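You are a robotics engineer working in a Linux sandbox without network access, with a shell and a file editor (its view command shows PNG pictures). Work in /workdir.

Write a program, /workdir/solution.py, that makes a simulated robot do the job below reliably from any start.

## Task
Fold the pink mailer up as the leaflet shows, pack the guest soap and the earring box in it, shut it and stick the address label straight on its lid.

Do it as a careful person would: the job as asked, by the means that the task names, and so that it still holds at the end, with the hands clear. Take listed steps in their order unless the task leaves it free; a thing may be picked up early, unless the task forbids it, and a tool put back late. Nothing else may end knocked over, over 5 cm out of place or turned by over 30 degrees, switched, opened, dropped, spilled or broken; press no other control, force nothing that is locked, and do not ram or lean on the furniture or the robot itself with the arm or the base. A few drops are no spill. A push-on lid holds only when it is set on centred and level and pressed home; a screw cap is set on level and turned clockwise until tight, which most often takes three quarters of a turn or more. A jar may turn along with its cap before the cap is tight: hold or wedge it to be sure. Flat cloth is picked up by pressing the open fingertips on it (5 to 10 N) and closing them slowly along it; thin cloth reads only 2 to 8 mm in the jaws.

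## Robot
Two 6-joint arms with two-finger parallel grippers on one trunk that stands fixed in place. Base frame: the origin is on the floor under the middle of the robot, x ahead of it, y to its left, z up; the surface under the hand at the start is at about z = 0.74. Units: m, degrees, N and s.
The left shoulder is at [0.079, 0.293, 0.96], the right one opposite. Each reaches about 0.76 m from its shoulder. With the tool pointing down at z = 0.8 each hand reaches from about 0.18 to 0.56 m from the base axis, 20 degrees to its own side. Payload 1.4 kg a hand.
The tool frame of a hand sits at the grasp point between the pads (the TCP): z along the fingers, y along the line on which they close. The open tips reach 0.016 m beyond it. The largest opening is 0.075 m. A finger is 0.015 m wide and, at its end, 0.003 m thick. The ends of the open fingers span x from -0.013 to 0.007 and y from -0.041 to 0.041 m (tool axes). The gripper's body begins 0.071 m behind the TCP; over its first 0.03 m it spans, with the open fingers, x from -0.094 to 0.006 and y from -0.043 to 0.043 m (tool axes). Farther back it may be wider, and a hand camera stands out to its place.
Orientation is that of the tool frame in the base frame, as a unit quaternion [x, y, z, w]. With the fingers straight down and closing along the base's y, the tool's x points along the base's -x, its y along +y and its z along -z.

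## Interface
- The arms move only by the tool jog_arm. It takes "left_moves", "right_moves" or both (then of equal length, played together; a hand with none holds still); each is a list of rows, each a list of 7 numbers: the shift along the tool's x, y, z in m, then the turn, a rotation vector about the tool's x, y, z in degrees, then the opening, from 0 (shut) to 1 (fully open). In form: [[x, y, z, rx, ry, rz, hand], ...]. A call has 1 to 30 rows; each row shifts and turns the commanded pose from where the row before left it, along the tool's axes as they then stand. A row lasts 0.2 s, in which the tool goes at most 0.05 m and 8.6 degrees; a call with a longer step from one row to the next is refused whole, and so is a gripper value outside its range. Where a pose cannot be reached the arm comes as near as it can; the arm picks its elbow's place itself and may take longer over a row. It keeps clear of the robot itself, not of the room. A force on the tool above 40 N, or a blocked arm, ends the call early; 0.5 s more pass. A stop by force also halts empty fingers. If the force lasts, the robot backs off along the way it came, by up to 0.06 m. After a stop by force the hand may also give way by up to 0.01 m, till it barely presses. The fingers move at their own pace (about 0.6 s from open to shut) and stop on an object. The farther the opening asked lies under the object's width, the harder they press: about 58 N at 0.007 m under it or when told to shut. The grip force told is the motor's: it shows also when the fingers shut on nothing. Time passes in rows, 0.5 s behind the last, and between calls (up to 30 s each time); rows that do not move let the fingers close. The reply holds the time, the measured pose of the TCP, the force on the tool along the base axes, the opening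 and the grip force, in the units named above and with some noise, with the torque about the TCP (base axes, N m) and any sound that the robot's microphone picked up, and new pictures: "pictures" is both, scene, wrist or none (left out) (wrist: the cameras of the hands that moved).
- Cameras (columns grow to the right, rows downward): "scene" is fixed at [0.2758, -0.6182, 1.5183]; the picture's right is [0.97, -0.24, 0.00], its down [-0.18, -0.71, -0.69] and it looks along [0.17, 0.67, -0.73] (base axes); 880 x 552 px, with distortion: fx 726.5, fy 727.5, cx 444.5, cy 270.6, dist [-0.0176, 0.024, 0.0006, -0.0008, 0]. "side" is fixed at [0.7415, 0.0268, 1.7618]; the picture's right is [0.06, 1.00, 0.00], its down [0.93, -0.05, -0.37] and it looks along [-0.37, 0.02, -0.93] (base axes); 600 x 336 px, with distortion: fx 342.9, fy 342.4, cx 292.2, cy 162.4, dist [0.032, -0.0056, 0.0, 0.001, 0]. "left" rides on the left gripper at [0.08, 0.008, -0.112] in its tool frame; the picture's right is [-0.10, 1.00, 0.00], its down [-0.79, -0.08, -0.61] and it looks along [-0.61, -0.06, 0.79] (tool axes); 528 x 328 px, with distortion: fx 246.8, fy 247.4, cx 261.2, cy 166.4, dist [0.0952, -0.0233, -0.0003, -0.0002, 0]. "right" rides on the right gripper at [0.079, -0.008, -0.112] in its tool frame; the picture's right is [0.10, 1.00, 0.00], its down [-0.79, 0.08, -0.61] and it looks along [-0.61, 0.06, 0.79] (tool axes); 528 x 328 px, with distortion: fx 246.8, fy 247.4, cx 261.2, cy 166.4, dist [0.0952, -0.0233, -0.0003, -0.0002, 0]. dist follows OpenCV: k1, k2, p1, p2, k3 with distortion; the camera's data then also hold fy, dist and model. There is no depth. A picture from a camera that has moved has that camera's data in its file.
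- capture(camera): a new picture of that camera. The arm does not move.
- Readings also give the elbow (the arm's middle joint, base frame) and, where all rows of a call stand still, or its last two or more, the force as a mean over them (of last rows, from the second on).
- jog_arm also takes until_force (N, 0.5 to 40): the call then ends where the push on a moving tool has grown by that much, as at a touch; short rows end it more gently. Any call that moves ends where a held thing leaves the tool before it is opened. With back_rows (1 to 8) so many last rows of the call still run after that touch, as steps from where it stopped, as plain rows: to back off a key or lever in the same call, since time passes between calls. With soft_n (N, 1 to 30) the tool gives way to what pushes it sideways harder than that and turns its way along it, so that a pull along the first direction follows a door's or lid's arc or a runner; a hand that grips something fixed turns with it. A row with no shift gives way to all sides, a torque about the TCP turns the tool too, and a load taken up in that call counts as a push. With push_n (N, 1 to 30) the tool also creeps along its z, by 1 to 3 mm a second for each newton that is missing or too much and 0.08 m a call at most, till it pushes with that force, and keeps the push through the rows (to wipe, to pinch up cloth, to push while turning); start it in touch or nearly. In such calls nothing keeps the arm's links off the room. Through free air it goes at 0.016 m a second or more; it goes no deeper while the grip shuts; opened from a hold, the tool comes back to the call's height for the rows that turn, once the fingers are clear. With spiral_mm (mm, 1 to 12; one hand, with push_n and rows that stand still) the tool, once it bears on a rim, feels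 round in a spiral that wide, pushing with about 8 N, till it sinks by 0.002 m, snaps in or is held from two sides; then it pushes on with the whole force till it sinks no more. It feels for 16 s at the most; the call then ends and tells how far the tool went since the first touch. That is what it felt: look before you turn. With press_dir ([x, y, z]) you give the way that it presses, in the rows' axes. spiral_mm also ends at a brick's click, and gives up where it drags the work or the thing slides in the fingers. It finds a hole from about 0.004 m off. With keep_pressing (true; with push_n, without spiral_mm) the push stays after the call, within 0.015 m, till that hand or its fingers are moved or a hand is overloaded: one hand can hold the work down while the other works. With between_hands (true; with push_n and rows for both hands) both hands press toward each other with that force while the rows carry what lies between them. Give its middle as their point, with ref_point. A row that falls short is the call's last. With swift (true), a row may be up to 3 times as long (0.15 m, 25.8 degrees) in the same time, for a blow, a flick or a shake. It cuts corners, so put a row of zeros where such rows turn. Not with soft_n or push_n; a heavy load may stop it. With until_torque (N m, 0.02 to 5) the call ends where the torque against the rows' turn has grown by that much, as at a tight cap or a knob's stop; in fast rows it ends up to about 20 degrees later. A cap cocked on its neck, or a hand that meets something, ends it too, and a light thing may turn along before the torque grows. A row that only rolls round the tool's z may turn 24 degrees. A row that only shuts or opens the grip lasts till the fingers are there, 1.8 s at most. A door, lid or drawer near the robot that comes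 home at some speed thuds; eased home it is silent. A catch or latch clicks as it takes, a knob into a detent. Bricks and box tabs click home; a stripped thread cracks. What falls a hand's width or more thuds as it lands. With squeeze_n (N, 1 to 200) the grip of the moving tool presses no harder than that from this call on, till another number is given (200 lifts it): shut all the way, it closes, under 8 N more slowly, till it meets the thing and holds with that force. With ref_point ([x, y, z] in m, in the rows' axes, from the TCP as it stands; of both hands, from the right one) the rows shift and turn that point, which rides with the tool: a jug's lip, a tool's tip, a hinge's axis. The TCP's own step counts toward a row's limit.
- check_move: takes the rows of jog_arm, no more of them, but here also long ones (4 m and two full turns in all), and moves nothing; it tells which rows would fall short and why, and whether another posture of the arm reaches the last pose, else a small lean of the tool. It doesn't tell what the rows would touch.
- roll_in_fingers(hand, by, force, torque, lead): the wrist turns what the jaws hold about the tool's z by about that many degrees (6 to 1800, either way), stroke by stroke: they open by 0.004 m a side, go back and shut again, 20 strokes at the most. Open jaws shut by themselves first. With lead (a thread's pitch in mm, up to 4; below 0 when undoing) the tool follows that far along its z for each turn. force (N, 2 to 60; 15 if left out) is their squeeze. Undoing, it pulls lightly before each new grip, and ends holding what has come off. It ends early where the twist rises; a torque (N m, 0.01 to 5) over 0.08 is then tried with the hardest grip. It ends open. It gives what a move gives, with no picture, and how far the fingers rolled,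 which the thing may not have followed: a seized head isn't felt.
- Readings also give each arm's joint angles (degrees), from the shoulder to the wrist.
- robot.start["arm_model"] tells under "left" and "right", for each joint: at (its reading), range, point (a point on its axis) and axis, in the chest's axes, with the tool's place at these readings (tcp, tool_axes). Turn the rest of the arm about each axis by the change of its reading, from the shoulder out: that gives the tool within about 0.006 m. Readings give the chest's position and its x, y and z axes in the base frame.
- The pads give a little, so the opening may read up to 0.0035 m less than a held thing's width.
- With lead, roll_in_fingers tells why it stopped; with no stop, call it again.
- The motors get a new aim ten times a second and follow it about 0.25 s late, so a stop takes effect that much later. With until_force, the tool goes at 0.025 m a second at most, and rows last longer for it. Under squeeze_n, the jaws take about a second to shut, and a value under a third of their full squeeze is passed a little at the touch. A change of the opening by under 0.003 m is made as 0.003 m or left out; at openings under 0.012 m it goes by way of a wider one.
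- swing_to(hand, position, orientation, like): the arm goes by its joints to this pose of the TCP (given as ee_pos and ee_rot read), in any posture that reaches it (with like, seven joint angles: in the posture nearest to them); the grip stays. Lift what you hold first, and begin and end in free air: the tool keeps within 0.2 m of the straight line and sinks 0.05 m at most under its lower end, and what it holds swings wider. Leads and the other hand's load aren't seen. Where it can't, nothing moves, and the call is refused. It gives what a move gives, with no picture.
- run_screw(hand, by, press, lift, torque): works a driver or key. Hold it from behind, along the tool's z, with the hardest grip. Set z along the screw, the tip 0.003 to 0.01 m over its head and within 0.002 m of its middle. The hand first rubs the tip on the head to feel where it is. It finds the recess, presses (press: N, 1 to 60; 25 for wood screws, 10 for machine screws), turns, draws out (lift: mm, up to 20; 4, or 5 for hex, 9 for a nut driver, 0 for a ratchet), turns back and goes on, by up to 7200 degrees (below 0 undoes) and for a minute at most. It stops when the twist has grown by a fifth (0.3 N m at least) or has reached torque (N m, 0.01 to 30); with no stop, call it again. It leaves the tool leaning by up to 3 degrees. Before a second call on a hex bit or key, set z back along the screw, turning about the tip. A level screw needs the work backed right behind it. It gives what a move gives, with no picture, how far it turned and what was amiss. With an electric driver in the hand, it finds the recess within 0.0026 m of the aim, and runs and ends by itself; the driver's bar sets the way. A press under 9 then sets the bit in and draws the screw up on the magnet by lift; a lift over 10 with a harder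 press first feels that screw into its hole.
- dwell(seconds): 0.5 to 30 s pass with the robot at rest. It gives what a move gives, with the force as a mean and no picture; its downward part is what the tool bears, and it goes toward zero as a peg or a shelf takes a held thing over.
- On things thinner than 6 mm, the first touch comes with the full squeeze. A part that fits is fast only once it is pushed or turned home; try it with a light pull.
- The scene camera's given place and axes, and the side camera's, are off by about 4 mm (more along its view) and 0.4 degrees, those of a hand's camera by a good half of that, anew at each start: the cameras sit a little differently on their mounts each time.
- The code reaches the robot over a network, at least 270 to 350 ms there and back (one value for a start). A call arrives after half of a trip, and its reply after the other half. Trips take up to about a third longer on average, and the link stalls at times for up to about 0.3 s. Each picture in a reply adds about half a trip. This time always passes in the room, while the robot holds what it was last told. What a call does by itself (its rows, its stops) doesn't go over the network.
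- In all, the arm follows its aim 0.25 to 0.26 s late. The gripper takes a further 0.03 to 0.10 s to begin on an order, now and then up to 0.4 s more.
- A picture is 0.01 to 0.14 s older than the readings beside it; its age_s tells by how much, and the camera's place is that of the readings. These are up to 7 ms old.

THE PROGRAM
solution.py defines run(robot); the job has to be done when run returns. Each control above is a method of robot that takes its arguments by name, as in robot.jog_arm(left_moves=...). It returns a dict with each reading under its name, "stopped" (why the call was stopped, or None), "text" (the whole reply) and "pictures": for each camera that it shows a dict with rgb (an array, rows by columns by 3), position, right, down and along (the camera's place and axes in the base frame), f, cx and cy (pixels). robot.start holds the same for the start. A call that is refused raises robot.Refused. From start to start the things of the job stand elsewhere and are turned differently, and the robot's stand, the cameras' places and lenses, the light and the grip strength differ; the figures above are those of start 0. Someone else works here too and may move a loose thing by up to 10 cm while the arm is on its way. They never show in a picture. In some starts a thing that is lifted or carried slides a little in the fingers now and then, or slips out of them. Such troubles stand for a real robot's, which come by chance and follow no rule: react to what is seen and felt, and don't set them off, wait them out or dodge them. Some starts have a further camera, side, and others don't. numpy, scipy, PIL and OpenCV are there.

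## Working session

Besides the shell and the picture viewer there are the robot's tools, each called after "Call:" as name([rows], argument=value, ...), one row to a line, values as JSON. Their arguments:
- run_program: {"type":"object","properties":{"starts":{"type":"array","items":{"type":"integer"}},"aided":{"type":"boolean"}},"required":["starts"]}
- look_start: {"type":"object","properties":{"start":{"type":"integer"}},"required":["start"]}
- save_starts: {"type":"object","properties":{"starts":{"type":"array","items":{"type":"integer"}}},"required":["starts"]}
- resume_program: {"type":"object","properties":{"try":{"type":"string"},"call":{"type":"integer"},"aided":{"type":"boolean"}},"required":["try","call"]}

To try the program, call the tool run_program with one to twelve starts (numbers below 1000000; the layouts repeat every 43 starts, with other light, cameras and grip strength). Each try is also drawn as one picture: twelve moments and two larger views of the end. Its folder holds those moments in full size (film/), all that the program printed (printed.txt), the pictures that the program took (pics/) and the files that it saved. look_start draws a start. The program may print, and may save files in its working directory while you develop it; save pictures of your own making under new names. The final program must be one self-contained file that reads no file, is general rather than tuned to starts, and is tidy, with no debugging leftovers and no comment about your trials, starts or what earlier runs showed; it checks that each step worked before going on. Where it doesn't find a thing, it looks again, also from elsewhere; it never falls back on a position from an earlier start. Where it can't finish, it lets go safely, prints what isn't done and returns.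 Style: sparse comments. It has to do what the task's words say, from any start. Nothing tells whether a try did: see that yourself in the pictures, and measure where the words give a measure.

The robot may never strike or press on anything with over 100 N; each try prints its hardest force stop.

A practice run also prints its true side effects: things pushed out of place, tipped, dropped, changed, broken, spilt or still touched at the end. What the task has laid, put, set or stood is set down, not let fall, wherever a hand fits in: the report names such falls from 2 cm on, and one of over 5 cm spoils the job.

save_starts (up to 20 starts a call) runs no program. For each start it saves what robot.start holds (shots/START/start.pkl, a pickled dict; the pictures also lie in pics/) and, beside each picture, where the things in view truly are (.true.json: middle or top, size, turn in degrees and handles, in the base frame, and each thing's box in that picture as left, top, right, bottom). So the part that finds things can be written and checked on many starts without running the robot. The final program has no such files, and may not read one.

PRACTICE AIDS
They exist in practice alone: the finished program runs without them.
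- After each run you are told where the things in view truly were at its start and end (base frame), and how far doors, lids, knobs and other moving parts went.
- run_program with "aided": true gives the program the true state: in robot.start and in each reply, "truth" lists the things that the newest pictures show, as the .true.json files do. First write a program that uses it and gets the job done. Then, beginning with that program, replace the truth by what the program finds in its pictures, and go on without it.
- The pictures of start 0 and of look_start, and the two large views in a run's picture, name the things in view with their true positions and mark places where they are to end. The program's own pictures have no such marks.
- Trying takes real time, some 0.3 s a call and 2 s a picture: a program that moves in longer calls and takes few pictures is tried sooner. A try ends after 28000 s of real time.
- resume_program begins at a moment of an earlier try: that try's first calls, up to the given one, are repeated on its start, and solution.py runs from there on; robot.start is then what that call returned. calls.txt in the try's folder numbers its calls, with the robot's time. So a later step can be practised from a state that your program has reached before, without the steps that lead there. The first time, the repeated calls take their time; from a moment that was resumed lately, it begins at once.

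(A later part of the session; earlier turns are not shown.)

```bash
cd /workdir && cat dev/core.py
```

```text
import re

import cv2
import numpy as np
from scipy.ndimage import map_coordinates
from scipy.spatial.transform import Rotation

# Lengths are in mm and angles in degrees. The mailer's frame has its origin on the table under
# the middle of the base, X to the right and Y toward the lid.
HANDS = ("left", "right")
OTHER = {"left": "right", "right": "left"}
SIDE = {"left": -1, "right": 1}
TABLE = 740.0
X, Y, Z = np.eye(3)
OPEN = 75.0
CARD = 3.0


class Trouble(Exception):
    pass


class Unreachable(Trouble):
    pass


def vec(*v):
    return np.array(v, float)


def unit(v):
    return np.asarray(v, float) / np.linalg.norm(v)


def sin(a):
    return np.sin(np.radians(a))


def cos(a):
    return np.cos(np.radians(a))


def wrap(a, period=360.0):
    return (a + period / 2) % period - period / 2


def rot(v):
    return cv2.Rodrigues(np.radians(np.asarray(v, float)))[0]


def rotvec(R):
    return np.degrees(cv2.Rodrigues(R)[0].ravel())


def pose(p=(0, 0, 0), R=None):
    T = np.eye(4)
    T[:3, 3] = p
    if R is not None:
        T[:3, :3] = R
    return T


def inv(T):
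    return pose(-T[:3, :3].T @ T[:3, 3], T[:3, :3].T)


def at(T, P):
    return np.asarray(P, float) @ T[:3, :3].T + T[:3, 3]


def about(point, v):
    R = rot(v)
    return pose(point - R @ point, R)


def nudge(x):
    return pose(x[:3], rot(x[3:]))


def offset(T):
    return np.r_[T[:3, 3], rotvec(T[:3, :3])]


def blend(A, B, s):
    R = A[:3, :3] @ rot(s * rotvec(A[:3, :3].T @ B[:3, :3]))
    return pose(A[:3, 3] + s * (B[:3, 3] - A[:3, 3]), R)


def flat_pose(x, y, yaw):
    return pose((x, y, TABLE), rot((0, 0, yaw)))


def yaw_of(T):
    return np.degrees(np.arctan2(T[1, 0], T[0, 0]))


def carried(T):
    """Turns a small shift and turn in T's frame into the same motion in T's parent frame."""
    R = T[:3, :3]
    A = np.zeros((6, 6))
    A[:3, :3] = A[3:, 3:] = R
    A[:3, 3:] = np.cross(T[:3, 3], R.T).T * np.pi / 180
    return A


# ---------------------------------------------------------------- the blank

def make_panels():
    def mirrored(half):
        return half + [(-x, y) for x, y in half[::-1] if x]

    def strip(a, b, ya, yb):
        return [(a, -ya), (b, -yb), (b, yb), (a, ya)]

    panels = {
        "base": (None, None, None, strip(-93.3, 93.3, 51.5, 51.5)),
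        "front": ("base", (0, -51.5), -X, mirrored(
            [(0, -102), (7, -105), (10, -112), (90, -112), (90, -51.5)])),
        "back": ("base", (0, 51.5), X, mirrored([(90, 51.5), (90, 112.4)])),
        "lid": ("back", (0, 112.4), X, mirrored([(82.1, 112.4), (82.1, 212.1)])),
        "tuck": ("lid", (0, 212.1), X, mirrored([(79, 212.1), (79, 250), (74, 262), (62, 267)])),
    }
    ear = [(90, 54), (135, 54), (139, 58), (139, 94), (114, 109), (90, 110)]
    wing = [(82.1, 113), (100, 118), (120, 133), (135, 158), (135, 188), (82.1, 205)]
    for hand, s in SIDE.items():
        for name, parent, x, shape in (
                ("front ear", "front", 90, [(a, -b) for a, b in ear[::-1]]),
                ("back ear", "back", 90, ear),
                ("wing", "lid", 82.1, wing),
                ("wall", "base", 93.3, strip(93.3, 154.3, 52, 52)),
                ("top", hand + " wall", 154.3, strip(154.3, 161.1, 50, 50)),
                ("inner", hand + " top", 161.1, strip(161.1, 221, 48, 46))):
            panels[f"{hand} {name}"] = (parent, (s * x, 0), -s * Y, [(s * a, b) for a, b in shape[::s]])
    return panels


PANELS = make_panels()


def panel_poses(angles):
    T = {}
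    for name, (parent, point, axis, _) in PANELS.items():
        if parent is None:
            T[name] = np.eye(4)
        else:
            T[name] = T[parent] @ about(vec(*point, CARD / 2), axis * angles.get(name, 0.0))
    return T


def panel_rim(shape, step=4.0, trim=3.0):
    P = np.c_[shape, np.full(len(shape), CARD)]
    rim = []
    for a, b in zip(P, np.roll(P, -1, 0)):
        t = unit(b - a)
        rim += [(a + t * s, t, np.cross(t, Z)) for s in np.arange(trim, np.linalg.norm(b - a) - trim + 1, step)]
    return np.array(rim)


def blank_outline():
    shapes = [np.array(panel[3], np.float32) for panel in PANELS.values()]
    rim, owner = [], []
    for name, panel in PANELS.items():
        for point in panel_rim(panel[3]):
            if all(cv2.pointPolygonTest(s, tuple((point[0] + 5 * point[2])[:2]), False) < 0 for s in shapes):
                rim.append(point)
                owner.append(name)
    return np.array(rim), np.array(owner)


OUTLINE, OWNER = blank_outline()

# Silhouette of an open finger (tool frame): its outer edge, then the far edge of its inner face.
FINGER_EDGES = ([(7, 55.3, -38), (7, 49.3, -24), (7, 43.9, -10), (7, 41.7, 4), (7, 40.5, 10)],
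                [(-7.8, 37.5, 12), (-18.2, 37.5, 0), (-27, 37.5, -14), (-37.5, 37.5, -30)])
FINGER_END = (5.4, 38.7, 16)
TIP = vec(-1, 0, 16)


# ---------------------------------------------------------------- pictures

class View:
    def __init__(self, picture):
        self.rgb = np.ascontiguousarray(picture["rgb"])
        axes = np.stack([picture["right"], picture["down"], picture["along"]], 1)
        self.T = pose(1000 * np.asarray(picture["position"]), Rotation.from_matrix(axes).as_matrix())
        self.focal = vec(picture["f"], picture.get("fy", picture["f"]))
        self.centre = vec(picture["cx"], picture["cy"])
        self.dist = list(picture.get("dist", [0.0] * 5))
        self.log = np.log(cv2.GaussianBlur(self.rgb.astype(np.float32), (0, 0), 0.7) + 12)
        self.light = self.log.mean(2)
        self.pink = self.log[..., 2] - self.log[..., 1]
        self.dark = np.percentile(self.light, 80) - 0.65

    def pixels(self, P):
        """Projects points given in the camera's frame."""
        z = np.maximum(P[..., 2], 1e-3)
        x, y = P[..., 0] / z, P[..., 1] / z
        k1, k2, p1, p2, k3 = self.dist
        r2 = np.minimum(x * x + y * y, 2.2)
        g = 1 + r2 * (k1 + r2 * (k2 + r2 * k3))
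        u = np.stack([x * g + 2 * p1 * x * y + p2 * (r2 + 2 * x * x),
                      y * g + 2 * p2 * x * y + p1 * (r2 + 2 * y * y)], -1)
        return np.clip(u * self.focal + self.centre, -1e4, 1e4)

    def project(self, P):
        return self.pixels(at(inv(self.T), P))

    def sample(self, image, u):
        return map_coordinates(image, [u[..., 1], u[..., 0]], order=1, cval=np.nan)

    def from_above(self, image, grid):
        u = self.project(grid).astype(np.float32)
        return cv2.remap(image, u[..., 0], u[..., 1], cv2.INTER_LINEAR, borderValue=(np.nan,) * 4)

    def edges(self, T, rim, reach, fingers=False):
        """Seeks the edge across each rim point (place, tangent, outward). T leads to the camera's frame."""
        Q = at(T, rim[:, 0])
        u = self.pixels(Q)
        n = (self.pixels(at(T, rim[:, 0] + rim[:, 1])) - u)[:, ::-1] * (1, -1)
        n *= np.sign(((self.pixels(at(T, rim[:, 0] + rim[:, 2])) - u) * n).sum(1))[:, None]
        n /= np.linalg.norm(n, axis=1)[:, None] + 1e-9
        s = np.arange(-reach - 2, reach + 2.01, 0.5)
        line = u[:, None] + n[:, None] * s[:, None]
        light = self.sample(self.light, line)
        if fingers:
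            level = np.exp(light)
            drop = (level[:, 8:] - level[:, :-8]) / 250 * (light[:, :-8] < self.dark)
        else:
            pink = self.sample(self.pink, line)
            drop = (pink[:, :-8] - pink[:, 8:]) * (np.minimum(light[:, :-8], light[:, 8:]) > self.dark)
        drop = np.nan_to_num(drop)
        peak = drop.max(1)
        near = abs(np.arange(drop.shape[1]) - drop.argmax(1)[:, None]) < 7
        w = np.clip(drop - 0.6 * peak[:, None], 0, None) * near
        miss = w @ s[4:-4] / (w.sum(1) + 1e-9)
        slope = np.stack([((self.pixels(at(nudge(e * 0.05), Q)) - u) * n).sum(1) / 0.05 for e in np.eye(6)], 1)
        return miss, slope, (peak > 0.17) & (abs(miss) < reach - 0.6)

    def fit(self, T, rim, reaches, spread, fingers=False):
        """Refines T. Returns it, its information matrix in the camera's frame and the points that agree."""
        prior = np.diag(1 / np.asarray(spread, float) ** 2) if np.ndim(spread) == 1 else spread
        T0 = T
        for reach in reaches:
            miss, slope, found = self.edges(T, rim, reach, fingers)
            gone = offset(T @ inv(T0))
            x = np.zeros(6)
            for _ in range(6):
                w = found / (1 + ((miss - slope @ x) / max(reach / 5, 0.5)) ** 2) / max(reach / 4, 1) ** 2
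                info = slope.T @ (slope * w[:, None])
                x = np.linalg.solve(info + prior, slope.T @ (w * miss) - prior @ gone)
            T = nudge(x) @ T
        return T, info, found & (abs(miss - slope @ x) < 1.2)


def finger_rim():
    rim = []
    for edge, outward in zip(FINGER_EDGES, (Y, -Y)):
        edge = np.array(edge, float)
        for a, b in zip(edge[:-1], edge[1:]):
            rim += [(a + s * (b - a), unit(b - a), outward) for s in (0.2, 0.5, 0.8)]
    rim = np.array(rim + [(FINGER_END, Y, Z)] * 3)
    return np.concatenate([rim, rim * (1, -1, 1)])


FINGERS = finger_rim()


# ---------------------------------------------------------------- arms

class Arm:
    JOINTS = [0, 1, 3, 4, 5, 6]
    STIFFNESS = vec(270, 400, 300, 17, 14, 9)

    def __init__(self, model, chest):
        pick = lambda key: np.array(model[key], float)[self.JOINTS]
        self.home, self.limits = pick("at"), pick("range")
        self.points = at(chest, 1000 * pick("point"))
        self.axes = np.array([chest[:3, :3] @ unit(a) for a in pick("axis")])
        axes = Rotation.from_matrix(np.array(model["tool_axes"]).T).as_matrix()
        self.tool = chest @ pose(1000 * np.array(model["tcp"]), axes)
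        self.error = np.zeros(6)
        self.mount = np.eye(4)

    def chain(self, q):
        T, points, axes = np.eye(4), [], []
        for p, a, turn in zip(self.points, self.axes, q - self.home):
            points.append(at(T, p))
            axes.append(T[:3, :3] @ a)
            T = T @ about(p, a * turn)
        return T @ self.tool, np.array(points), np.array(axes)

    def forward(self, q):
        return self.chain(q)[0]

    def guess(self, T):
        wrist = at(T, (-43, 0, -167))[:2] - self.points[0, :2]
        heading = np.degrees(np.arctan2(wrist[1], wrist[0]))
        roll = wrap(np.degrees(np.arctan2(-T[1, 0], -T[0, 0])) - heading)
        sense = np.sign(self.axes[0, 2])
        return vec(sense * heading, 35, 80, 50, 90, -sense * np.clip(roll, -110, 110))

    def solve(self, T, near=None):
        for q in ([] if near is None else [near]) + [self.guess(T)]:
            for _ in range(30):
                C, points, axes = self.chain(q)
                e = np.r_[T[:3, 3] - C[:3, 3], 3 * rotvec(T[:3, :3] @ C[:3, :3].T)]
                if e @ e < 0.003:
                    return q
                J = np.c_[np.radians(np.cross(axes, C[:3, 3] - points)), 3 * axes].T
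                dq = np.linalg.solve(J.T @ J + 0.002 * np.eye(6), J.T @ e)
                q = np.clip(q + dq * min(1, 25 / abs(dq).max()), self.limits[:, 0] - 6, self.limits[:, 1] + 6)
        raise Unreachable("a pose is out of reach")

    def joints_for(self, T, near=None, margin=0.5):
        """The joint readings at which the tool truly is at T."""
        q = self.solve(T, near) - self.error
        if (q < self.limits[:, 0] + margin).any() or (q > self.limits[:, 1] - margin).any():
            raise Unreachable("a pose lies beyond a joint's range")
        return q

    def strain(self, q, force, tip):
        """How far the soft joints' aim has to lead for the tool's tip to push with that force."""
        T, points, axes = self.chain(q + self.error)
        return np.degrees(np.cross(axes, at(T, tip) - points) @ force / 1000 / self.STIFFNESS)

    def truly(self, q, reading):
        return self.forward(q + self.error) @ inv(self.forward(q)) @ reading


class Calibration:
    """Finds each arm's joint errors and camera seat from its pictures of the blank and of its own fingers."""

    def __init__(self, arms):
        self.arms = arms
        self.seat = {h: (np.diag([1 / 2.3 ** 2] * 3 + [1 / 0.3 ** 2] * 3), np.zeros(6)) for h in HANDS}
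        self.sights, self.places, self.priors = [], [], []

    def new_place(self, M, spread):
        self.places.append(M)
        self.priors.append((M, 1 / np.asarray(spread, float) ** 2))

    def add_fingers(self, hand, view, reading):
        T0 = inv(view.T) @ reading
        T, info, good = view.fit(T0, FINGERS, (9, 5, 3), [2.3] * 3 + [0.3] * 3, fingers=True)
        if good.sum() > 20:
            H, b = self.seat[hand]
            self.seat[hand] = (H + info / 8, b + info / 8 @ offset(T0 @ inv(T)))

    def add(self, hand, q, given, T, info):
        floor = carried(pose((0, 0, 130)))
        floor = floor @ np.diag([0.6 ** 2] * 3 + [0.2 ** 2] * 3) @ floor.T
        weight = np.linalg.inv(np.linalg.inv(info / 6 + 1e-6 * np.eye(6)) + floor)
        self.sights.append((hand, q, given, T, weight, len(self.places) - 1))

    def solve(self):
        size = 25 + 3 * len(self.places)
        for turn_no in range(4):
            H, b = np.zeros((size, size)), np.zeros(size)
            for k, hand in enumerate(HANDS):
                arm, (seat, pull) = self.arms[hand], self.seat[hand]
                joints, mount = slice(12 * k, 12 * k + 6), slice(12 * k + 6, 12 * k + 12)
                H[joints, joints] = np.diag(1 / vec(1, 2, 2.5, 3, 3, 3) ** 2)
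                b[joints] = -H[joints, joints] @ arm.error
                H[mount, mount] = seat
                b[mount] = pull - seat @ offset(arm.mount)
            H[24, 24] = 1 / 1.5 ** 2
            b[24] = (TABLE - self.places[0][2, 3]) * H[24, 24]
            for i, (M, (M0, weight)) in enumerate(zip(self.places, self.priors)):
                place = slice(25 + 3 * i, 28 + 3 * i)
                H[place, place] = np.diag(weight)
                b[place] = weight * offset(inv(M) @ M0)[[0, 1, 5]]
            self.misfit = []
            for hand, q, given, T, weight, i in self.sights:
                arm, k = self.arms[hand], HANDS.index(hand)
                C = arm.truly(q, given) @ arm.mount
                _, points, axes = arm.chain(q + arm.error)
                local = carried(inv(C))
                J = np.zeros((6, size))
                J[:, 12 * k:12 * k + 6] = local @ np.c_[np.radians(np.cross(points, axes)), axes].T
                J[:, 12 * k + 6:12 * k + 12] = np.eye(6)
                J[:, [25 + 3 * i, 26 + 3 * i, 27 + 3 * i, 24]] = -carried(inv(C) @ self.places[i])[:, [0, 1, 5, 2]]
                e = offset(inv(C) @ self.places[i] @ inv(T))
                self.misfit.append(e @ weight @ e)
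                if turn_no > 1:
                    weight = weight / (1 + self.misfit[-1] / 25)
                H += J.T @ weight @ J
                b += J.T @ weight @ e
            x = np.linalg.solve(H, b)
            for k, hand in enumerate(HANDS):
                self.arms[hand].error = self.arms[hand].error + x[12 * k:12 * k + 6]
                self.arms[hand].mount = self.arms[hand].mount @ nudge(x[12 * k + 6:12 * k + 12])
            for i, (dx, dy, turn) in enumerate(x[25:].reshape(-1, 3)):
                self.places[i] = self.places[i] @ nudge(vec(dx, dy, x[24], 0, 0, turn))
        self.covariance = np.linalg.inv(H)
        return self.places[-1]


def table_grid(centre, half, cell, height):
    x = np.arange(-half, half + cell / 2, cell)
    gx, gy = np.meshgrid(centre[0] + x, centre[1] + x)
    return np.stack([gx, gy, np.full_like(gx, TABLE + height)], -1)


def card_evidence(view, grid):
    """Per cell of the grid: +1 on pink card, -1 on anything else that is lit, 0 where hidden or unseen."""
    red = view.log[..., 0] - view.log[..., 1]
    card = (view.pink > -0.07) & (red > 0.13)
    image = np.where(view.light > view.dark, np.where(card, 1, -1), 0).astype(np.float32)
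    return np.nan_to_num(view.from_above(image, grid))


def match_blank(evidence, grid, yaws):
    cell = grid[0, 1, 0] - grid[0, 0, 0]
    half = int(300 / cell)
    padded = np.pad(evidence, half).astype(np.float32)
    best = (-np.inf,)
    for yaw in yaws:
        mask = np.zeros((2 * half + 1,) * 2, np.uint8)
        R = rot((0, 0, yaw))[:2, :2]
        for panel in PANELS.values():
            corners = np.array(panel[3]) @ R.T / cell + half
            cv2.fillPoly(mask, [np.round(16 * corners).astype(np.int32)], 1, shift=4)
        ring = cv2.dilate(mask, np.ones((int(40 / cell) | 1,) * 2, np.uint8))
        score = cv2.matchTemplate(padded, 2.0 * mask.astype(np.float32) - ring, cv2.TM_CCORR) / ring.sum()
        j, i = np.unravel_index(score.argmax(), score.shape)
        if score[j, i] > best[0]:
            best = (score[j, i], flat_pose(*grid[j, i, :2], yaw))
    return best


# ---------------------------------------------------------------- moving

def facing(point, body):
    """Tool axes with the fingers along point and the gripper's body, opposite its camera, toward body."""
    z = unit(point)
    x = unit(z * (z @ body) - body)
    return np.c_[x, np.cross(z, x), z]


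def leaning(*tilts):
    """The fingers' direction: down, tilted by each (direction, angle)."""
    return unit(sum((np.asarray(d) * sin(a) / cos(a) for d, a in tilts), -Z))


def finger_tip(R, side, gap, x=-1.0):
    """The end of the inner face of the finger that lies toward side."""
    return vec(x, np.sign(R[:, 1] @ side) * gap / 2, 16)


def placed(M, p, R, tip=TIP):
    return M @ pose(np.asarray(p, float) - R @ tip, R)


class Rig:
    def __init__(self, robot):
        self.robot = robot
        self.reply = robot.start
        axes = Rotation.from_matrix(np.array(self.reply["chest axes"]).T).as_matrix()
        chest = pose(1000 * np.array(self.reply["chest position"]), axes)
        self.arms = {h: Arm(self.reply["arm_model"][h], chest) for h in HANDS}
        self.aim = {h: self.reading(h) for h in HANDS}
        self.gap = {h: OPEN for h in HANDS}
        self.pressing = set()
        self.short = False

    def reading(self, hand):
        return pose(1000 * np.array(self.reply[hand + "_ee_pos"]),
                    Rotation.from_quat(self.reply[hand + "_ee_rot"]).as_matrix())

    def joints(self, hand):
        return np.array(self.reply[hand + "_joint angles"], float)[Arm.JOINTS]

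    def width(self, hand):
        return 1000 * self.reply[hand + "_width"]

    def tool(self, hand):
        return self.arms[hand].truly(self.joints(hand), self.reading(hand))

    def command(self, hand, T, force=(0, 0, 0), tip=TIP):
        arm = self.arms[hand]
        q = arm.joints_for(T, self.joints(hand))
        return arm.forward(q + arm.strain(q, force, tip))

    def reaches(self, hand, *poses):
        try:
            return all(self.arms[hand].joints_for(T, margin=3) is not None for T in poses)
        except Unreachable:
            return False

    def eased(self, hand, T, most=40):
        """T, with the fingers leaning away from the shoulder as far as is needed to reach it."""
        tip = at(T, TIP)
        outward = unit((tip - self.arms[hand].points[0]) * (1, 1, 0))
        for lean in range(0, most + 1, 4):
            leant = about(tip, np.cross(outward, Z) * lean) @ T
            if self.reaches(hand, leant):
                return leant
        raise Unreachable("a place is out of reach")

    def shifted(self, hand, d):
        return pose(d) @ self.aim[hand]

    def play(self, paths, gaps=None, rest=0, pictures="none", **options):
        """Runs rows of commanded poses. Returns why they were stopped, or None."""
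        gaps = gaps or {}
        paths = {h: list(paths.get(h) or [self.aim[h]]) for h in HANDS if h in paths or h in gaps}
        count = max(len(p) for p in [*paths.values(), *map(np.atleast_1d, gaps.values())]) + rest
        pad = lambda items: list(items) + [items[-1]] * (count - len(items))
        paths = {h: pad(p) for h, p in paths.items()}
        gaps = {h: pad(np.atleast_1d(gaps.get(h, self.gap[h]))) for h in paths}
        self.pressing -= set(paths)
        for first in range(0, count, 30):
            part = {h: [self.aim[h]] + p[first:first + 30] for h, p in paths.items()}
            rows = {}
            for h, p in part.items():
                steps = [offset(inv(a) @ b) / (1000, 1000, 1000, 1, 1, 1) for a, b in zip(p, p[1:])]
                rows[h + "_moves"] = [[*map(float, s), float(np.clip(g / OPEN, 0, 1))]
                                      for s, g in zip(steps, gaps[h][first:])]
            shown = pictures if first + 30 >= count else "none"
            self.reply = self.robot.jog_arm(**rows, pictures=shown, **options)
            stopped = self.reply["stopped"]
            short = [str(v) for k, v in self.reply.items() if "out of reach" in k]
            row = re.search(r"row (\d+)", stopped or "".join(short))
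            row = min(int(row.group(1)), count - first, 30) if row else min(count - first, 30)
            for h, p in part.items():
                self.gap[h] = gaps[h][first + row - 1]
                self.aim[h] = p[row]
                if stopped or short:
                    a, b = p[row - 1], p[row]
                    d = b[:3, 3] - a[:3, 3]
                    s = (self.reading(h)[:3, 3] - a[:3, 3]) @ d / max(d @ d, 1e-6)
                    self.aim[h] = pose(a[:3, 3] + s * d, blend(a, b, np.clip(s, 0, 1))[:3, :3])
            if stopped and "row's line" not in stopped:
                self.aim = {h: self.reading(h) for h in HANDS}
                self.pressing.clear()
            if stopped or short:
                return stopped or "short: " + short[0]
        return None

    def line(self, hand, commands, step=35.0, turn=8.0, start=None):
        path, last = [], self.aim[hand] if start is None else start
        for T in commands:
            d = offset(inv(last) @ T)
            n = max(1, int(np.ceil(max(np.linalg.norm(d[:3]) / step, np.linalg.norm(d[3:]) / turn) - 1e-6)))
            path += [blend(last, T, (i + 1) / n) for i in range(n)]
            last = T
        return path

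    def route(self, hand, poses, step=35.0, turn=8.0, start=None):
        return self.line(hand, [self.command(hand, T) for T in poses], step, turn, start)

    def move(self, hand, poses, gap=None, step=35.0, **options):
        return self.play({hand: self.route(hand, poses, step)}, None if gap is None else {hand: gap}, **options)

    def swing(self, hand, T, start=None):
        """Rows to T on which the tool goes straight and the wrist rolls the way that its range allows."""
        arm = self.arms[hand]
        start = self.aim[hand] if start is None else start
        a, b = arm.solve(start, self.joints(hand)), arm.joints_for(T)
        end = arm.forward(b)
        for n in range(1, 80):
            d = offset(inv(start) @ end)
            if n < max(np.linalg.norm(d[:3]) / 45, np.linalg.norm(d[3:]) / 8.3):
                continue
            path = [start] + [arm.forward(a + (b - a) * (i + 1) / n) for i in range(n)]
            for i, P in enumerate(path[1:]):
                P[2, 3] = max(P[2, 3], start[2, 3] + (end[2, 3] - start[2, 3]) * (i + 1) / n - 3)
            steps = np.array([offset(inv(p) @ q) for p, q in zip(path, path[1:])])
            if np.linalg.norm(steps[:, :3], axis=1).max() < 48 and np.linalg.norm(steps[:, 3:], axis=1).max() < 8.5:
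                return path[1:]
        raise Unreachable("no way to a pose")

    def travel(self, hand, poses, height, step=30.0):
        """Rows up to a clear height, across, and down through the poses."""
        rise = height - at(self.tool(hand), TIP)[2]
        path = self.route(hand, [self.eased(hand, pose(Z * rise) @ self.tool(hand))], step) if rise > 8 else []
        above = self.eased(hand, pose(Z * max(0, height - at(poses[0], TIP)[2])) @ poses[0])
        path += self.swing(hand, above, path[-1] if path else None)
        rest = poses[1:] if np.allclose(above, poses[0]) else poses
        return path + self.route(hand, rest, step, start=path[-1])

    def press(self, hand, force, keep=True):
        down = self.reading(hand)[:3, :3].T @ -Z
        before = self.reading(hand)[2, 3]
        stopped = self.play({hand: []}, rest=4, push_n=force, press_dir=[float(v) for v in down], keep_pressing=keep)
        self.aim[hand] = pose(Z * (self.reading(hand)[2, 3] - before)) @ self.aim[hand]
        self.pressing.add(hand)
        return stopped

    def view(self, camera):
        picture = self.reply.get("pictures", {}).get(camera)
        return View(picture if picture is not None else self.robot.capture(camera=camera)["pictures"][camera])

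    def camera(self, hand, view):
        return self.arms[hand].truly(self.joints(hand), view.T) @ self.arms[hand].mount
```

```bash
cd /workdir && cat dev/job.py
```

```text
from core import *


def flat_rim(angles):
    T = panel_poses(angles)
    return OUTLINE[[T[name][2, 2] > 0.9999 for name in OWNER]]


class Stroke:
    """Rows for one hand, laid out in the mailer's frame as the path of one fingertip."""

    def __init__(self, rig, hand, R, side=(0, 0, 0), gap=0.0):
        self.rig, self.hand = rig, hand
        self.finger = np.sign(np.round(R[:, 1] @ side, 3))
        self.p, self.R, self.gap, self.force = None, R, gap, np.zeros(3)
        self.path, self.gaps = [], []
        self.floor = 0.0

    def tip(self, R, gap):
        return vec(np.clip(-1 - 30 * R[2, 0], -5, 4.5), self.finger * gap / 2, 16)

    def pose(self, p, R, gap):
        return placed(self.rig.M, p + self.floor * Z, R, self.tip(R, gap))

    def add(self, rows):
        self.path += rows
        self.gaps += [self.gap] * len(rows)
        return self

    def arrive(self, p, height=90, step=25.0):
        self.p = np.asarray(p, float)
        return self.add(self.rig.travel(self.hand, [self.pose(p, self.R, self.gap)], TABLE + height, step))

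    def to(self, p=None, R=None, gap=None, force=(0, 0, 0), step=12.0, rows=1):
        p = self.p if p is None else np.asarray(p, float)
        R, gap = self.R if R is None else R, self.gap if gap is None else gap
        p0, R0, gap0, force0, turn = self.p, self.R, self.gap, self.force, rotvec(R @ self.R.T)
        sizes = np.linalg.norm(p - p0) / step, np.linalg.norm(turn) / 7, abs(gap - gap0) / 20, rows
        count = int(np.ceil(max(sizes) - 1e-6))
        for s in np.arange(1, count + 1) / count:
            self.p, self.R = p0 + s * (p - p0), rot(s * turn) @ R0
            self.gap, self.force = gap0 + s * (gap - gap0), force0 + s * (force - force0)
            T = self.rig.command(self.hand, self.pose(self.p, self.R, self.gap),
                                 self.rig.M[:3, :3] @ self.force, self.tip(self.R, self.gap))
            self.add(self.rig.line(self.hand, [T], 45, 8.4, self.path[-1] if self.path else None))
        return self

    def reached(self):
        return at(inv(self.rig.M) @ self.rig.tool(self.hand), self.tip(self.R, self.gap)) - self.floor * Z

    def touched(self, height):
        """Takes heights from here on from the surface that the fingertip presses on."""
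        error = self.reached()[2] - height
        self.floor, self.p = self.floor + error, self.p - error * Z

    def by(self, d, **how):
        return self.to(self.p + d, **how)

    def wait(self, rows):
        return self.to(force=self.force, rows=rows)


class Crease:
    """A crease of the flat blank, and the upright plane in which its flap is folded."""

    def __init__(self, origin, inward, length):
        self.origin, self.inward, self.length = vec(*origin, 0), inward, length

    def point(self, u, z):
        return self.origin + u * self.inward + z * Z

    def along(self, angle):
        return Z * sin(angle) - self.inward * cos(angle)

    def arc(self, angle, radius):
        return self.origin + Z * CARD / 2 + radius * self.along(angle)

    def tilted(self, R, tilt):
        return rot(np.cross(self.inward, Z) * tilt) @ R


def upright(body, lean):
    return facing(leaning((body, lean)), body)


class Job(Rig):
    def __init__(self, robot):
        super().__init__(robot)
        self.calibration = Calibration(self.arms)
        self.angles = {}
        self.M = None

    def find_blank(self):
        view = self.view("scene")
        grid = table_grid((430, 0), 400, 8, CARD)
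        _, M = match_blank(card_evidence(view, grid), grid, range(0, 360, 6))
        T, _, _ = view.fit(inv(view.T) @ M, OUTLINE, (12, 7, 4, 3), [30] * 3 + [2] * 3)
        M = view.T @ T
        ray = M[:3, 3] - view.T[:3, 3]
        self.M = flat_pose(*(M[:3, 3] + ray * (TABLE - M[2, 3]) / ray[2] / 2)[:2], yaw_of(M))
        self.calibration.new_place(self.M, (7, 7, 0.6))

    def sight(self, hand, rough=False):
        """Adds a hand's picture of the flat parts of the blank to the calibration."""
        view = self.view(hand)
        given = view.T
        if self.width(hand) > OPEN - 1:
            self.calibration.add_fingers(hand, view, self.reading(hand))
        view.T, M, rim = self.camera(hand, view), self.M, flat_rim(self.angles)
        if rough:
            grid = table_grid(M[:2, 3], 330, 5, CARD)
            _, M = match_blank(card_evidence(view, grid), grid, yaw_of(M) + np.arange(-12, 13, 3))
        reaches = (22, 14, 8, 5, 3, 3) if rough else (12, 7, 4, 3)
        T, info, good = view.fit(inv(view.T) @ M, rim, reaches, [25] * 3 + [5] * 3)
        if good.sum() > 40:
            self.calibration.add(hand, self.joints(hand), given, T, info)

    def calibrate(self):
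        for k, (p, lean, body) in enumerate((
                ((170, -40, 170), [], (-0.8, 0.6)),
                ((175, 40, 110), [(-X, 15)], (-1, -0.4)),
                ((120, -110, 110), [(-X, 30)], (0, 1)),
                ((175, -20, 100), [(Y, 30)], (-1, 0.1)))):
            paths = {}
            for h, s in SIDE.items():
                flip = vec(s, 1, 1)
                R = facing(leaning(*lean) * flip, vec(*body, 0) * flip)
                paths[h] = self.travel(h, [self.eased(h, placed(flat_pose(*self.M[:2, 3], -90), p * flip, R))], TABLE + 100)
            self.play(paths, rest=1, pictures="wrist")
            for h in HANDS:
                self.sight(h, rough=k == 0)
            self.M = self.calibration.solve()

    def locate(self):
        pass

    def run(self, *strokes, **options):
        paths = {s.hand: s.path for s in strokes}
        gaps = {s.hand: [self.gap[s.hand]] + s.gaps for s in strokes}
        for s in strokes:
            s.path, s.gaps = [], []
        return self.play(paths, gaps, **options)

    def pin(self, hand, p, force=9, height=90, lean=25):
        """Shut fingers, leaning away from the other hand, that press on the card."""
        inward = -SIDE[hand] * X
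        R = facing(leaning((inward, lean), (Y, 8)), inward)
        R = self.M[:3, :3].T @ self.eased(hand, placed(self.M, (*p, CARD), R))[:3, :3]
        stroke = Stroke(self, hand, R).arrive((*p, 14), height)
        return stroke.to((*p, CARD), step=6).to(force=-Z * force, rows=2)

    def aside(self, hand, height=100):
        s, square = SIDE[hand], inv(self.M) @ flat_pose(*self.M[:2, 3], -90)
        T = self.eased(hand, placed(self.M @ square, (s * 210, -40, 140), upright(unit((-s, 1, 0)), 10)))
        return Stroke(self, hand, self.M[:3, :3].T @ T[:3, :3], gap=OPEN).arrive(at(square, (s * 210, -40, 140)), height)

    def stance(self, hand, crease, body, lean, *keys):
        """Tool axes for work on a crease: leaning along it no more than it takes to reach the keys (u, z, tilt)."""
        for lean in range(lean, 40, 3):
            R = upright(body, lean)
            if self.reaches(hand, *(placed(self.M, crease.point(u, z), crease.tilted(R, tilt)) for u, z, tilt in keys)):
                return R
        raise Unreachable("a flap is out of reach")

    def flick(self, hand, crease, R, push=5.5, tilt=4, top=55):
        """Catches a flat flap's cut edge with one fingertip and carries it up until the crease keeps a set."""
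        length = crease.length
        stroke = Stroke(self, hand, crease.tilted(R, tilt), -crease.inward, OPEN)
        stroke.arrive(crease.point(-length - 6, 10)).to(crease.point(-length - 6, -3), force=-3 * Z, step=5)
        self.run(stroke.wait(1))
        stroke.touched(0)
        stroke.to(crease.point(-length, -2.5), force=push * crease.inward, rows=2)
        stroke.to(crease.point(-length, 2), force=push * crease.inward, rows=9)
        self.run(stroke)
        for angle in (6, 12, 21, 32, *range(44, top + 1, 11)):
            stroke.to(crease.arc(angle, length) - Z, force=-push * crease.along(angle / 2) * (1 - angle / 150), step=15)
        self.run(stroke, pictures="wrist")
        return stroke.to(crease.arc(top, length + 14), rows=2)

    def overfold(self, stroke, crease, R, tilt=20):
        """Gets under a lifted flap and presses it right over, so that it springs back to about upright."""
        length, radius = crease.length, 0.7 * crease.length
        stroke.to(crease.point(-length - 10, 45), crease.tilted(R, tilt), 35, step=20)
        stroke.to(crease.point(-length - 8, 4), step=16)
        self.run(stroke, pictures="wrist")
        stroke.to(crease.point(-length + 5, 4))
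        for angle in range(20, 171, 15):
            stroke.to(crease.arc(angle, radius), step=14)
        stroke.to(crease.point(radius, 2 * CARD), force=-5 * Z, rows=2)
        self.run(stroke, pictures="wrist")
        for angle in range(160, 60, -20):
            stroke.to(crease.arc(angle, radius + 2), step=18)
        self.run(stroke.to(crease.arc(70, length + 25), step=20), pictures="wrist")

    def fold_back_ear(self, hand, **kw):
        s = SIDE[hand]
        crease = Crease((s * 90, 76), -s * X, 49)
        R = self.stance(hand, crease, Y, 3, (30, 50, 0), (60, 5, 20))
        self.run(self.pin(OTHER[hand], (-s * 50, 80), lean=28), self.aside(hand), pictures="wrist")
        self.locate()
        self.overfold(self.flick(hand, crease, R, **kw), crease, R)

    def fold_front(self, hand, **kw):
        s = SIDE[hand]
        crease, R = Crease((s * 35, -51.5), Y, 60.5), upright(-s * X, 5)
        self.run(self.pin(OTHER[hand], (-s * 15, 150), 12, lean=30), self.aside(hand), pictures="wrist")
        self.locate()
        stroke = self.flick(hand, crease, R, **kw)
        self.run(stroke, self.pin(OTHER[hand], (-s * 130, 20), 10, height=75))
        crease = Crease((s * 45, -51.5), Y, 60.5)
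        self.overfold(stroke, crease, upright(-s * X, 15), 16)

    def lift_side(self, hand, **kw):
        s = SIDE[hand]
        crease = Crease((s * 157.7, 24), -s * X, 63.3)
        R = self.stance(hand, crease, Y, 0, (20, 60, 0))
        self.run(self.pin(OTHER[hand], (-s * 50, 20)), self.aside(hand), pictures="wrist")
        self.locate()
        self.run(self.flick(hand, crease, R, top=66, **kw), pictures="wrist")

    def fold_front_ear(self, hand):
        s = SIDE[hand]
        self.run(self.pin(OTHER[hand], (-s * 72, 15), 10, lean=25), self.aside(hand), pictures="wrist")
        self.locate()
        lean = max(0.0, 58 * cos(self.angles.get("front", 88)))
        key = lambda x, y, z, tilt, gap: ((s * x, y, z), rot(X * tilt) @ upright(-s * X, 28), gap)
        way = [key(126, -85 - lean, 16, 18, 0), key(134, -56, 16, 18, 0), key(130, -36, 17, 18, 0),
               key(118, -22, 22, 14, 42 + lean), key(97, -16, 26, 6, 42 + lean / 2), key(75, -22, 28, 0, 35),
               key(62, -34, 28, 0, 22)]
        stroke = Stroke(self, hand, way[0][1], Y).arrive(way[0][0])
        for k in way[1:]:
            stroke.to(*k)
        self.run(stroke.to(*key(58, -48, 28, 0, 4)).wait(1), pictures="wrist")
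        for p, R, gap in way[:2:-1]:
            stroke.to(p, R, gap + 3, step=18)
        self.run(stroke.by(Z * 65, step=30), pictures="wrist")

    def swing_back_wall(self, hand, start, end, lean):
        """Takes a back ear by its faces and turns it about the back wall's crease."""
        grip = lambda angle: at(panel_poses({"back": angle})["back"], (SIDE[hand] * 88.5, 51.5 + 33, 1.5 + 31))
        stroke = Stroke(self, hand, upright(Y, lean), gap=40).arrive(grip(start), 110)
        self.run(stroke.to(gap=0).wait(1), squeeze_n=15)
        for angle in np.linspace(start, end, 8)[1:]:
            stroke.to(grip(angle), upright(Y, lean + angle - start))
        self.run(stroke, pictures="wrist")
        return stroke

    def raise_back(self, hand):
        self.run(self.aside(OTHER[hand]), self.aside(hand), pictures="wrist")
        self.locate()
        first = self.swing_back_wall(OTHER[hand], 0, 45, 3)
        self.locate()
        grip = lambda angle: at(panel_poses({"back": angle})["back"], (SIDE[hand] * 88.5, 51.5 + 33, 1.5 + 31))
        stroke = Stroke(self, hand, upright(Y, 0), gap=40).arrive(grip(45), 110)
        self.run(stroke.to(gap=0).wait(1), squeeze_n=15)
        self.run(first.to(gap=40).wait(2).by(-first.R[:, 2] * 50, step=20), squeeze_n=200)
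        for angle in np.linspace(45, 90, 8)[1:]:
            stroke.to(grip(angle), upright(Y, angle - 45))
        self.run(stroke.to(force=-Z * 3), self.aside(OTHER[hand]), pictures="wrist")
        return stroke

    def roll_side(self, hand):
        s = SIDE[hand]
        crease, R = Crease((s * 93.3, -12), -s * X, 61), upright(Y, 25)
        stroke = Stroke(self, hand, crease.tilted(R, 42), crease.inward).arrive(crease.point(-140, 8), 70)
        self.run(stroke, pictures="wrist")
        for u, z, tilt, gap in ((-118, 9, 42, 0), (-100, 20, 42, 0), (-82, 38, 42, 30), (-62, 57, 42, 58),
                                (-35, 74, 42, 66), (-5, 82, 42, 66), (20, 80, 42, 62), (36, 72, 42, 54)):
            stroke.to(crease.point(u, z), crease.tilted(R, tilt), gap)
        self.run(stroke, pictures="wrist")
        for u, z, tilt, gap in ((42, 55, 24, 49), (36, 38, 8, 39), (25, 29, 0, 27)):
            stroke.to(crease.point(u, z), crease.tilted(R, tilt), gap)
        self.run(stroke, pictures="wrist")
        self.run(stroke.to(crease.point(4, 27), gap=0, rows=4).wait(2), pictures="wrist", squeeze_n=30)
        self.run(stroke.to(crease.point(17, 27), gap=27).by(Z * 60, step=25), pictures="wrist")

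    def slide(self, way, force=7):
        """Two fingertips press on the blank and take it through the places in way."""
        moves = [inv(self.M) @ M for M in way]
        across = self.M[:3, :3].T @ rot(-Z * yaw_of(moves[-1]) / 2) @ -Y
        strokes = []
        for hand, s in SIDE.items():
            p = s * 88 * across + Z * CARD
            tips = [at(M, p) for M in way]
            far = max(tips, key=lambda t: np.linalg.norm((t - self.arms[hand].points[0])[:2]))
            R = facing(leaning((-s * across, 22)), -s * across)
            R = self.M[:3, :3].T @ self.eased(hand, pose(far + Z * 30, self.M[:3, :3] @ R))[:3, :3]
            strokes.append(Stroke(self, hand, R).arrive(p + Z * 12).to(p - Z * 3, force=-3 * Z, step=6).wait(1))
        self.run(*strokes)
        for stroke in strokes:
            stroke.touched(CARD)
            p, R = stroke.p * (1, 1, 0) + Z * CARD, stroke.R
            for T in moves:
                lead = 0.33 * force * unit(at(T, p) - stroke.p * (1, 1, 0) - Z * CARD + 1e-6)
                stroke.to(at(T, p), rot(Z * yaw_of(T) / 2) @ R, force=lead - force * Z, step=40)
            stroke.to(force=-force * Z, rows=2).to(rows=2).by(Z * 30, step=15)
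        self.run(*strokes)
        self.M = way[-1]

    def bring(self, goal):
        for _ in range(6):
            turn = wrap(yaw_of(goal) - yaw_of(self.M))
            shift = goal[:3, 3] - self.M[:3, 3]
            if abs(turn) < 5 and np.linalg.norm(shift[:2]) < 15:
                return
            parts = max(1, np.ceil(abs(turn) / 68))
            count = int(max(abs(turn) / parts / 5, np.linalg.norm(shift) / 12, 2))
            self.slide([pose(self.M[:3, 3] + s * shift, rot(Z * s * turn / parts) @ self.M[:3, :3])
                        for s in np.arange(1, count + 1) / count])
            self.run(*map(self.aside, HANDS), pictures="wrist")
            self.locate()
```

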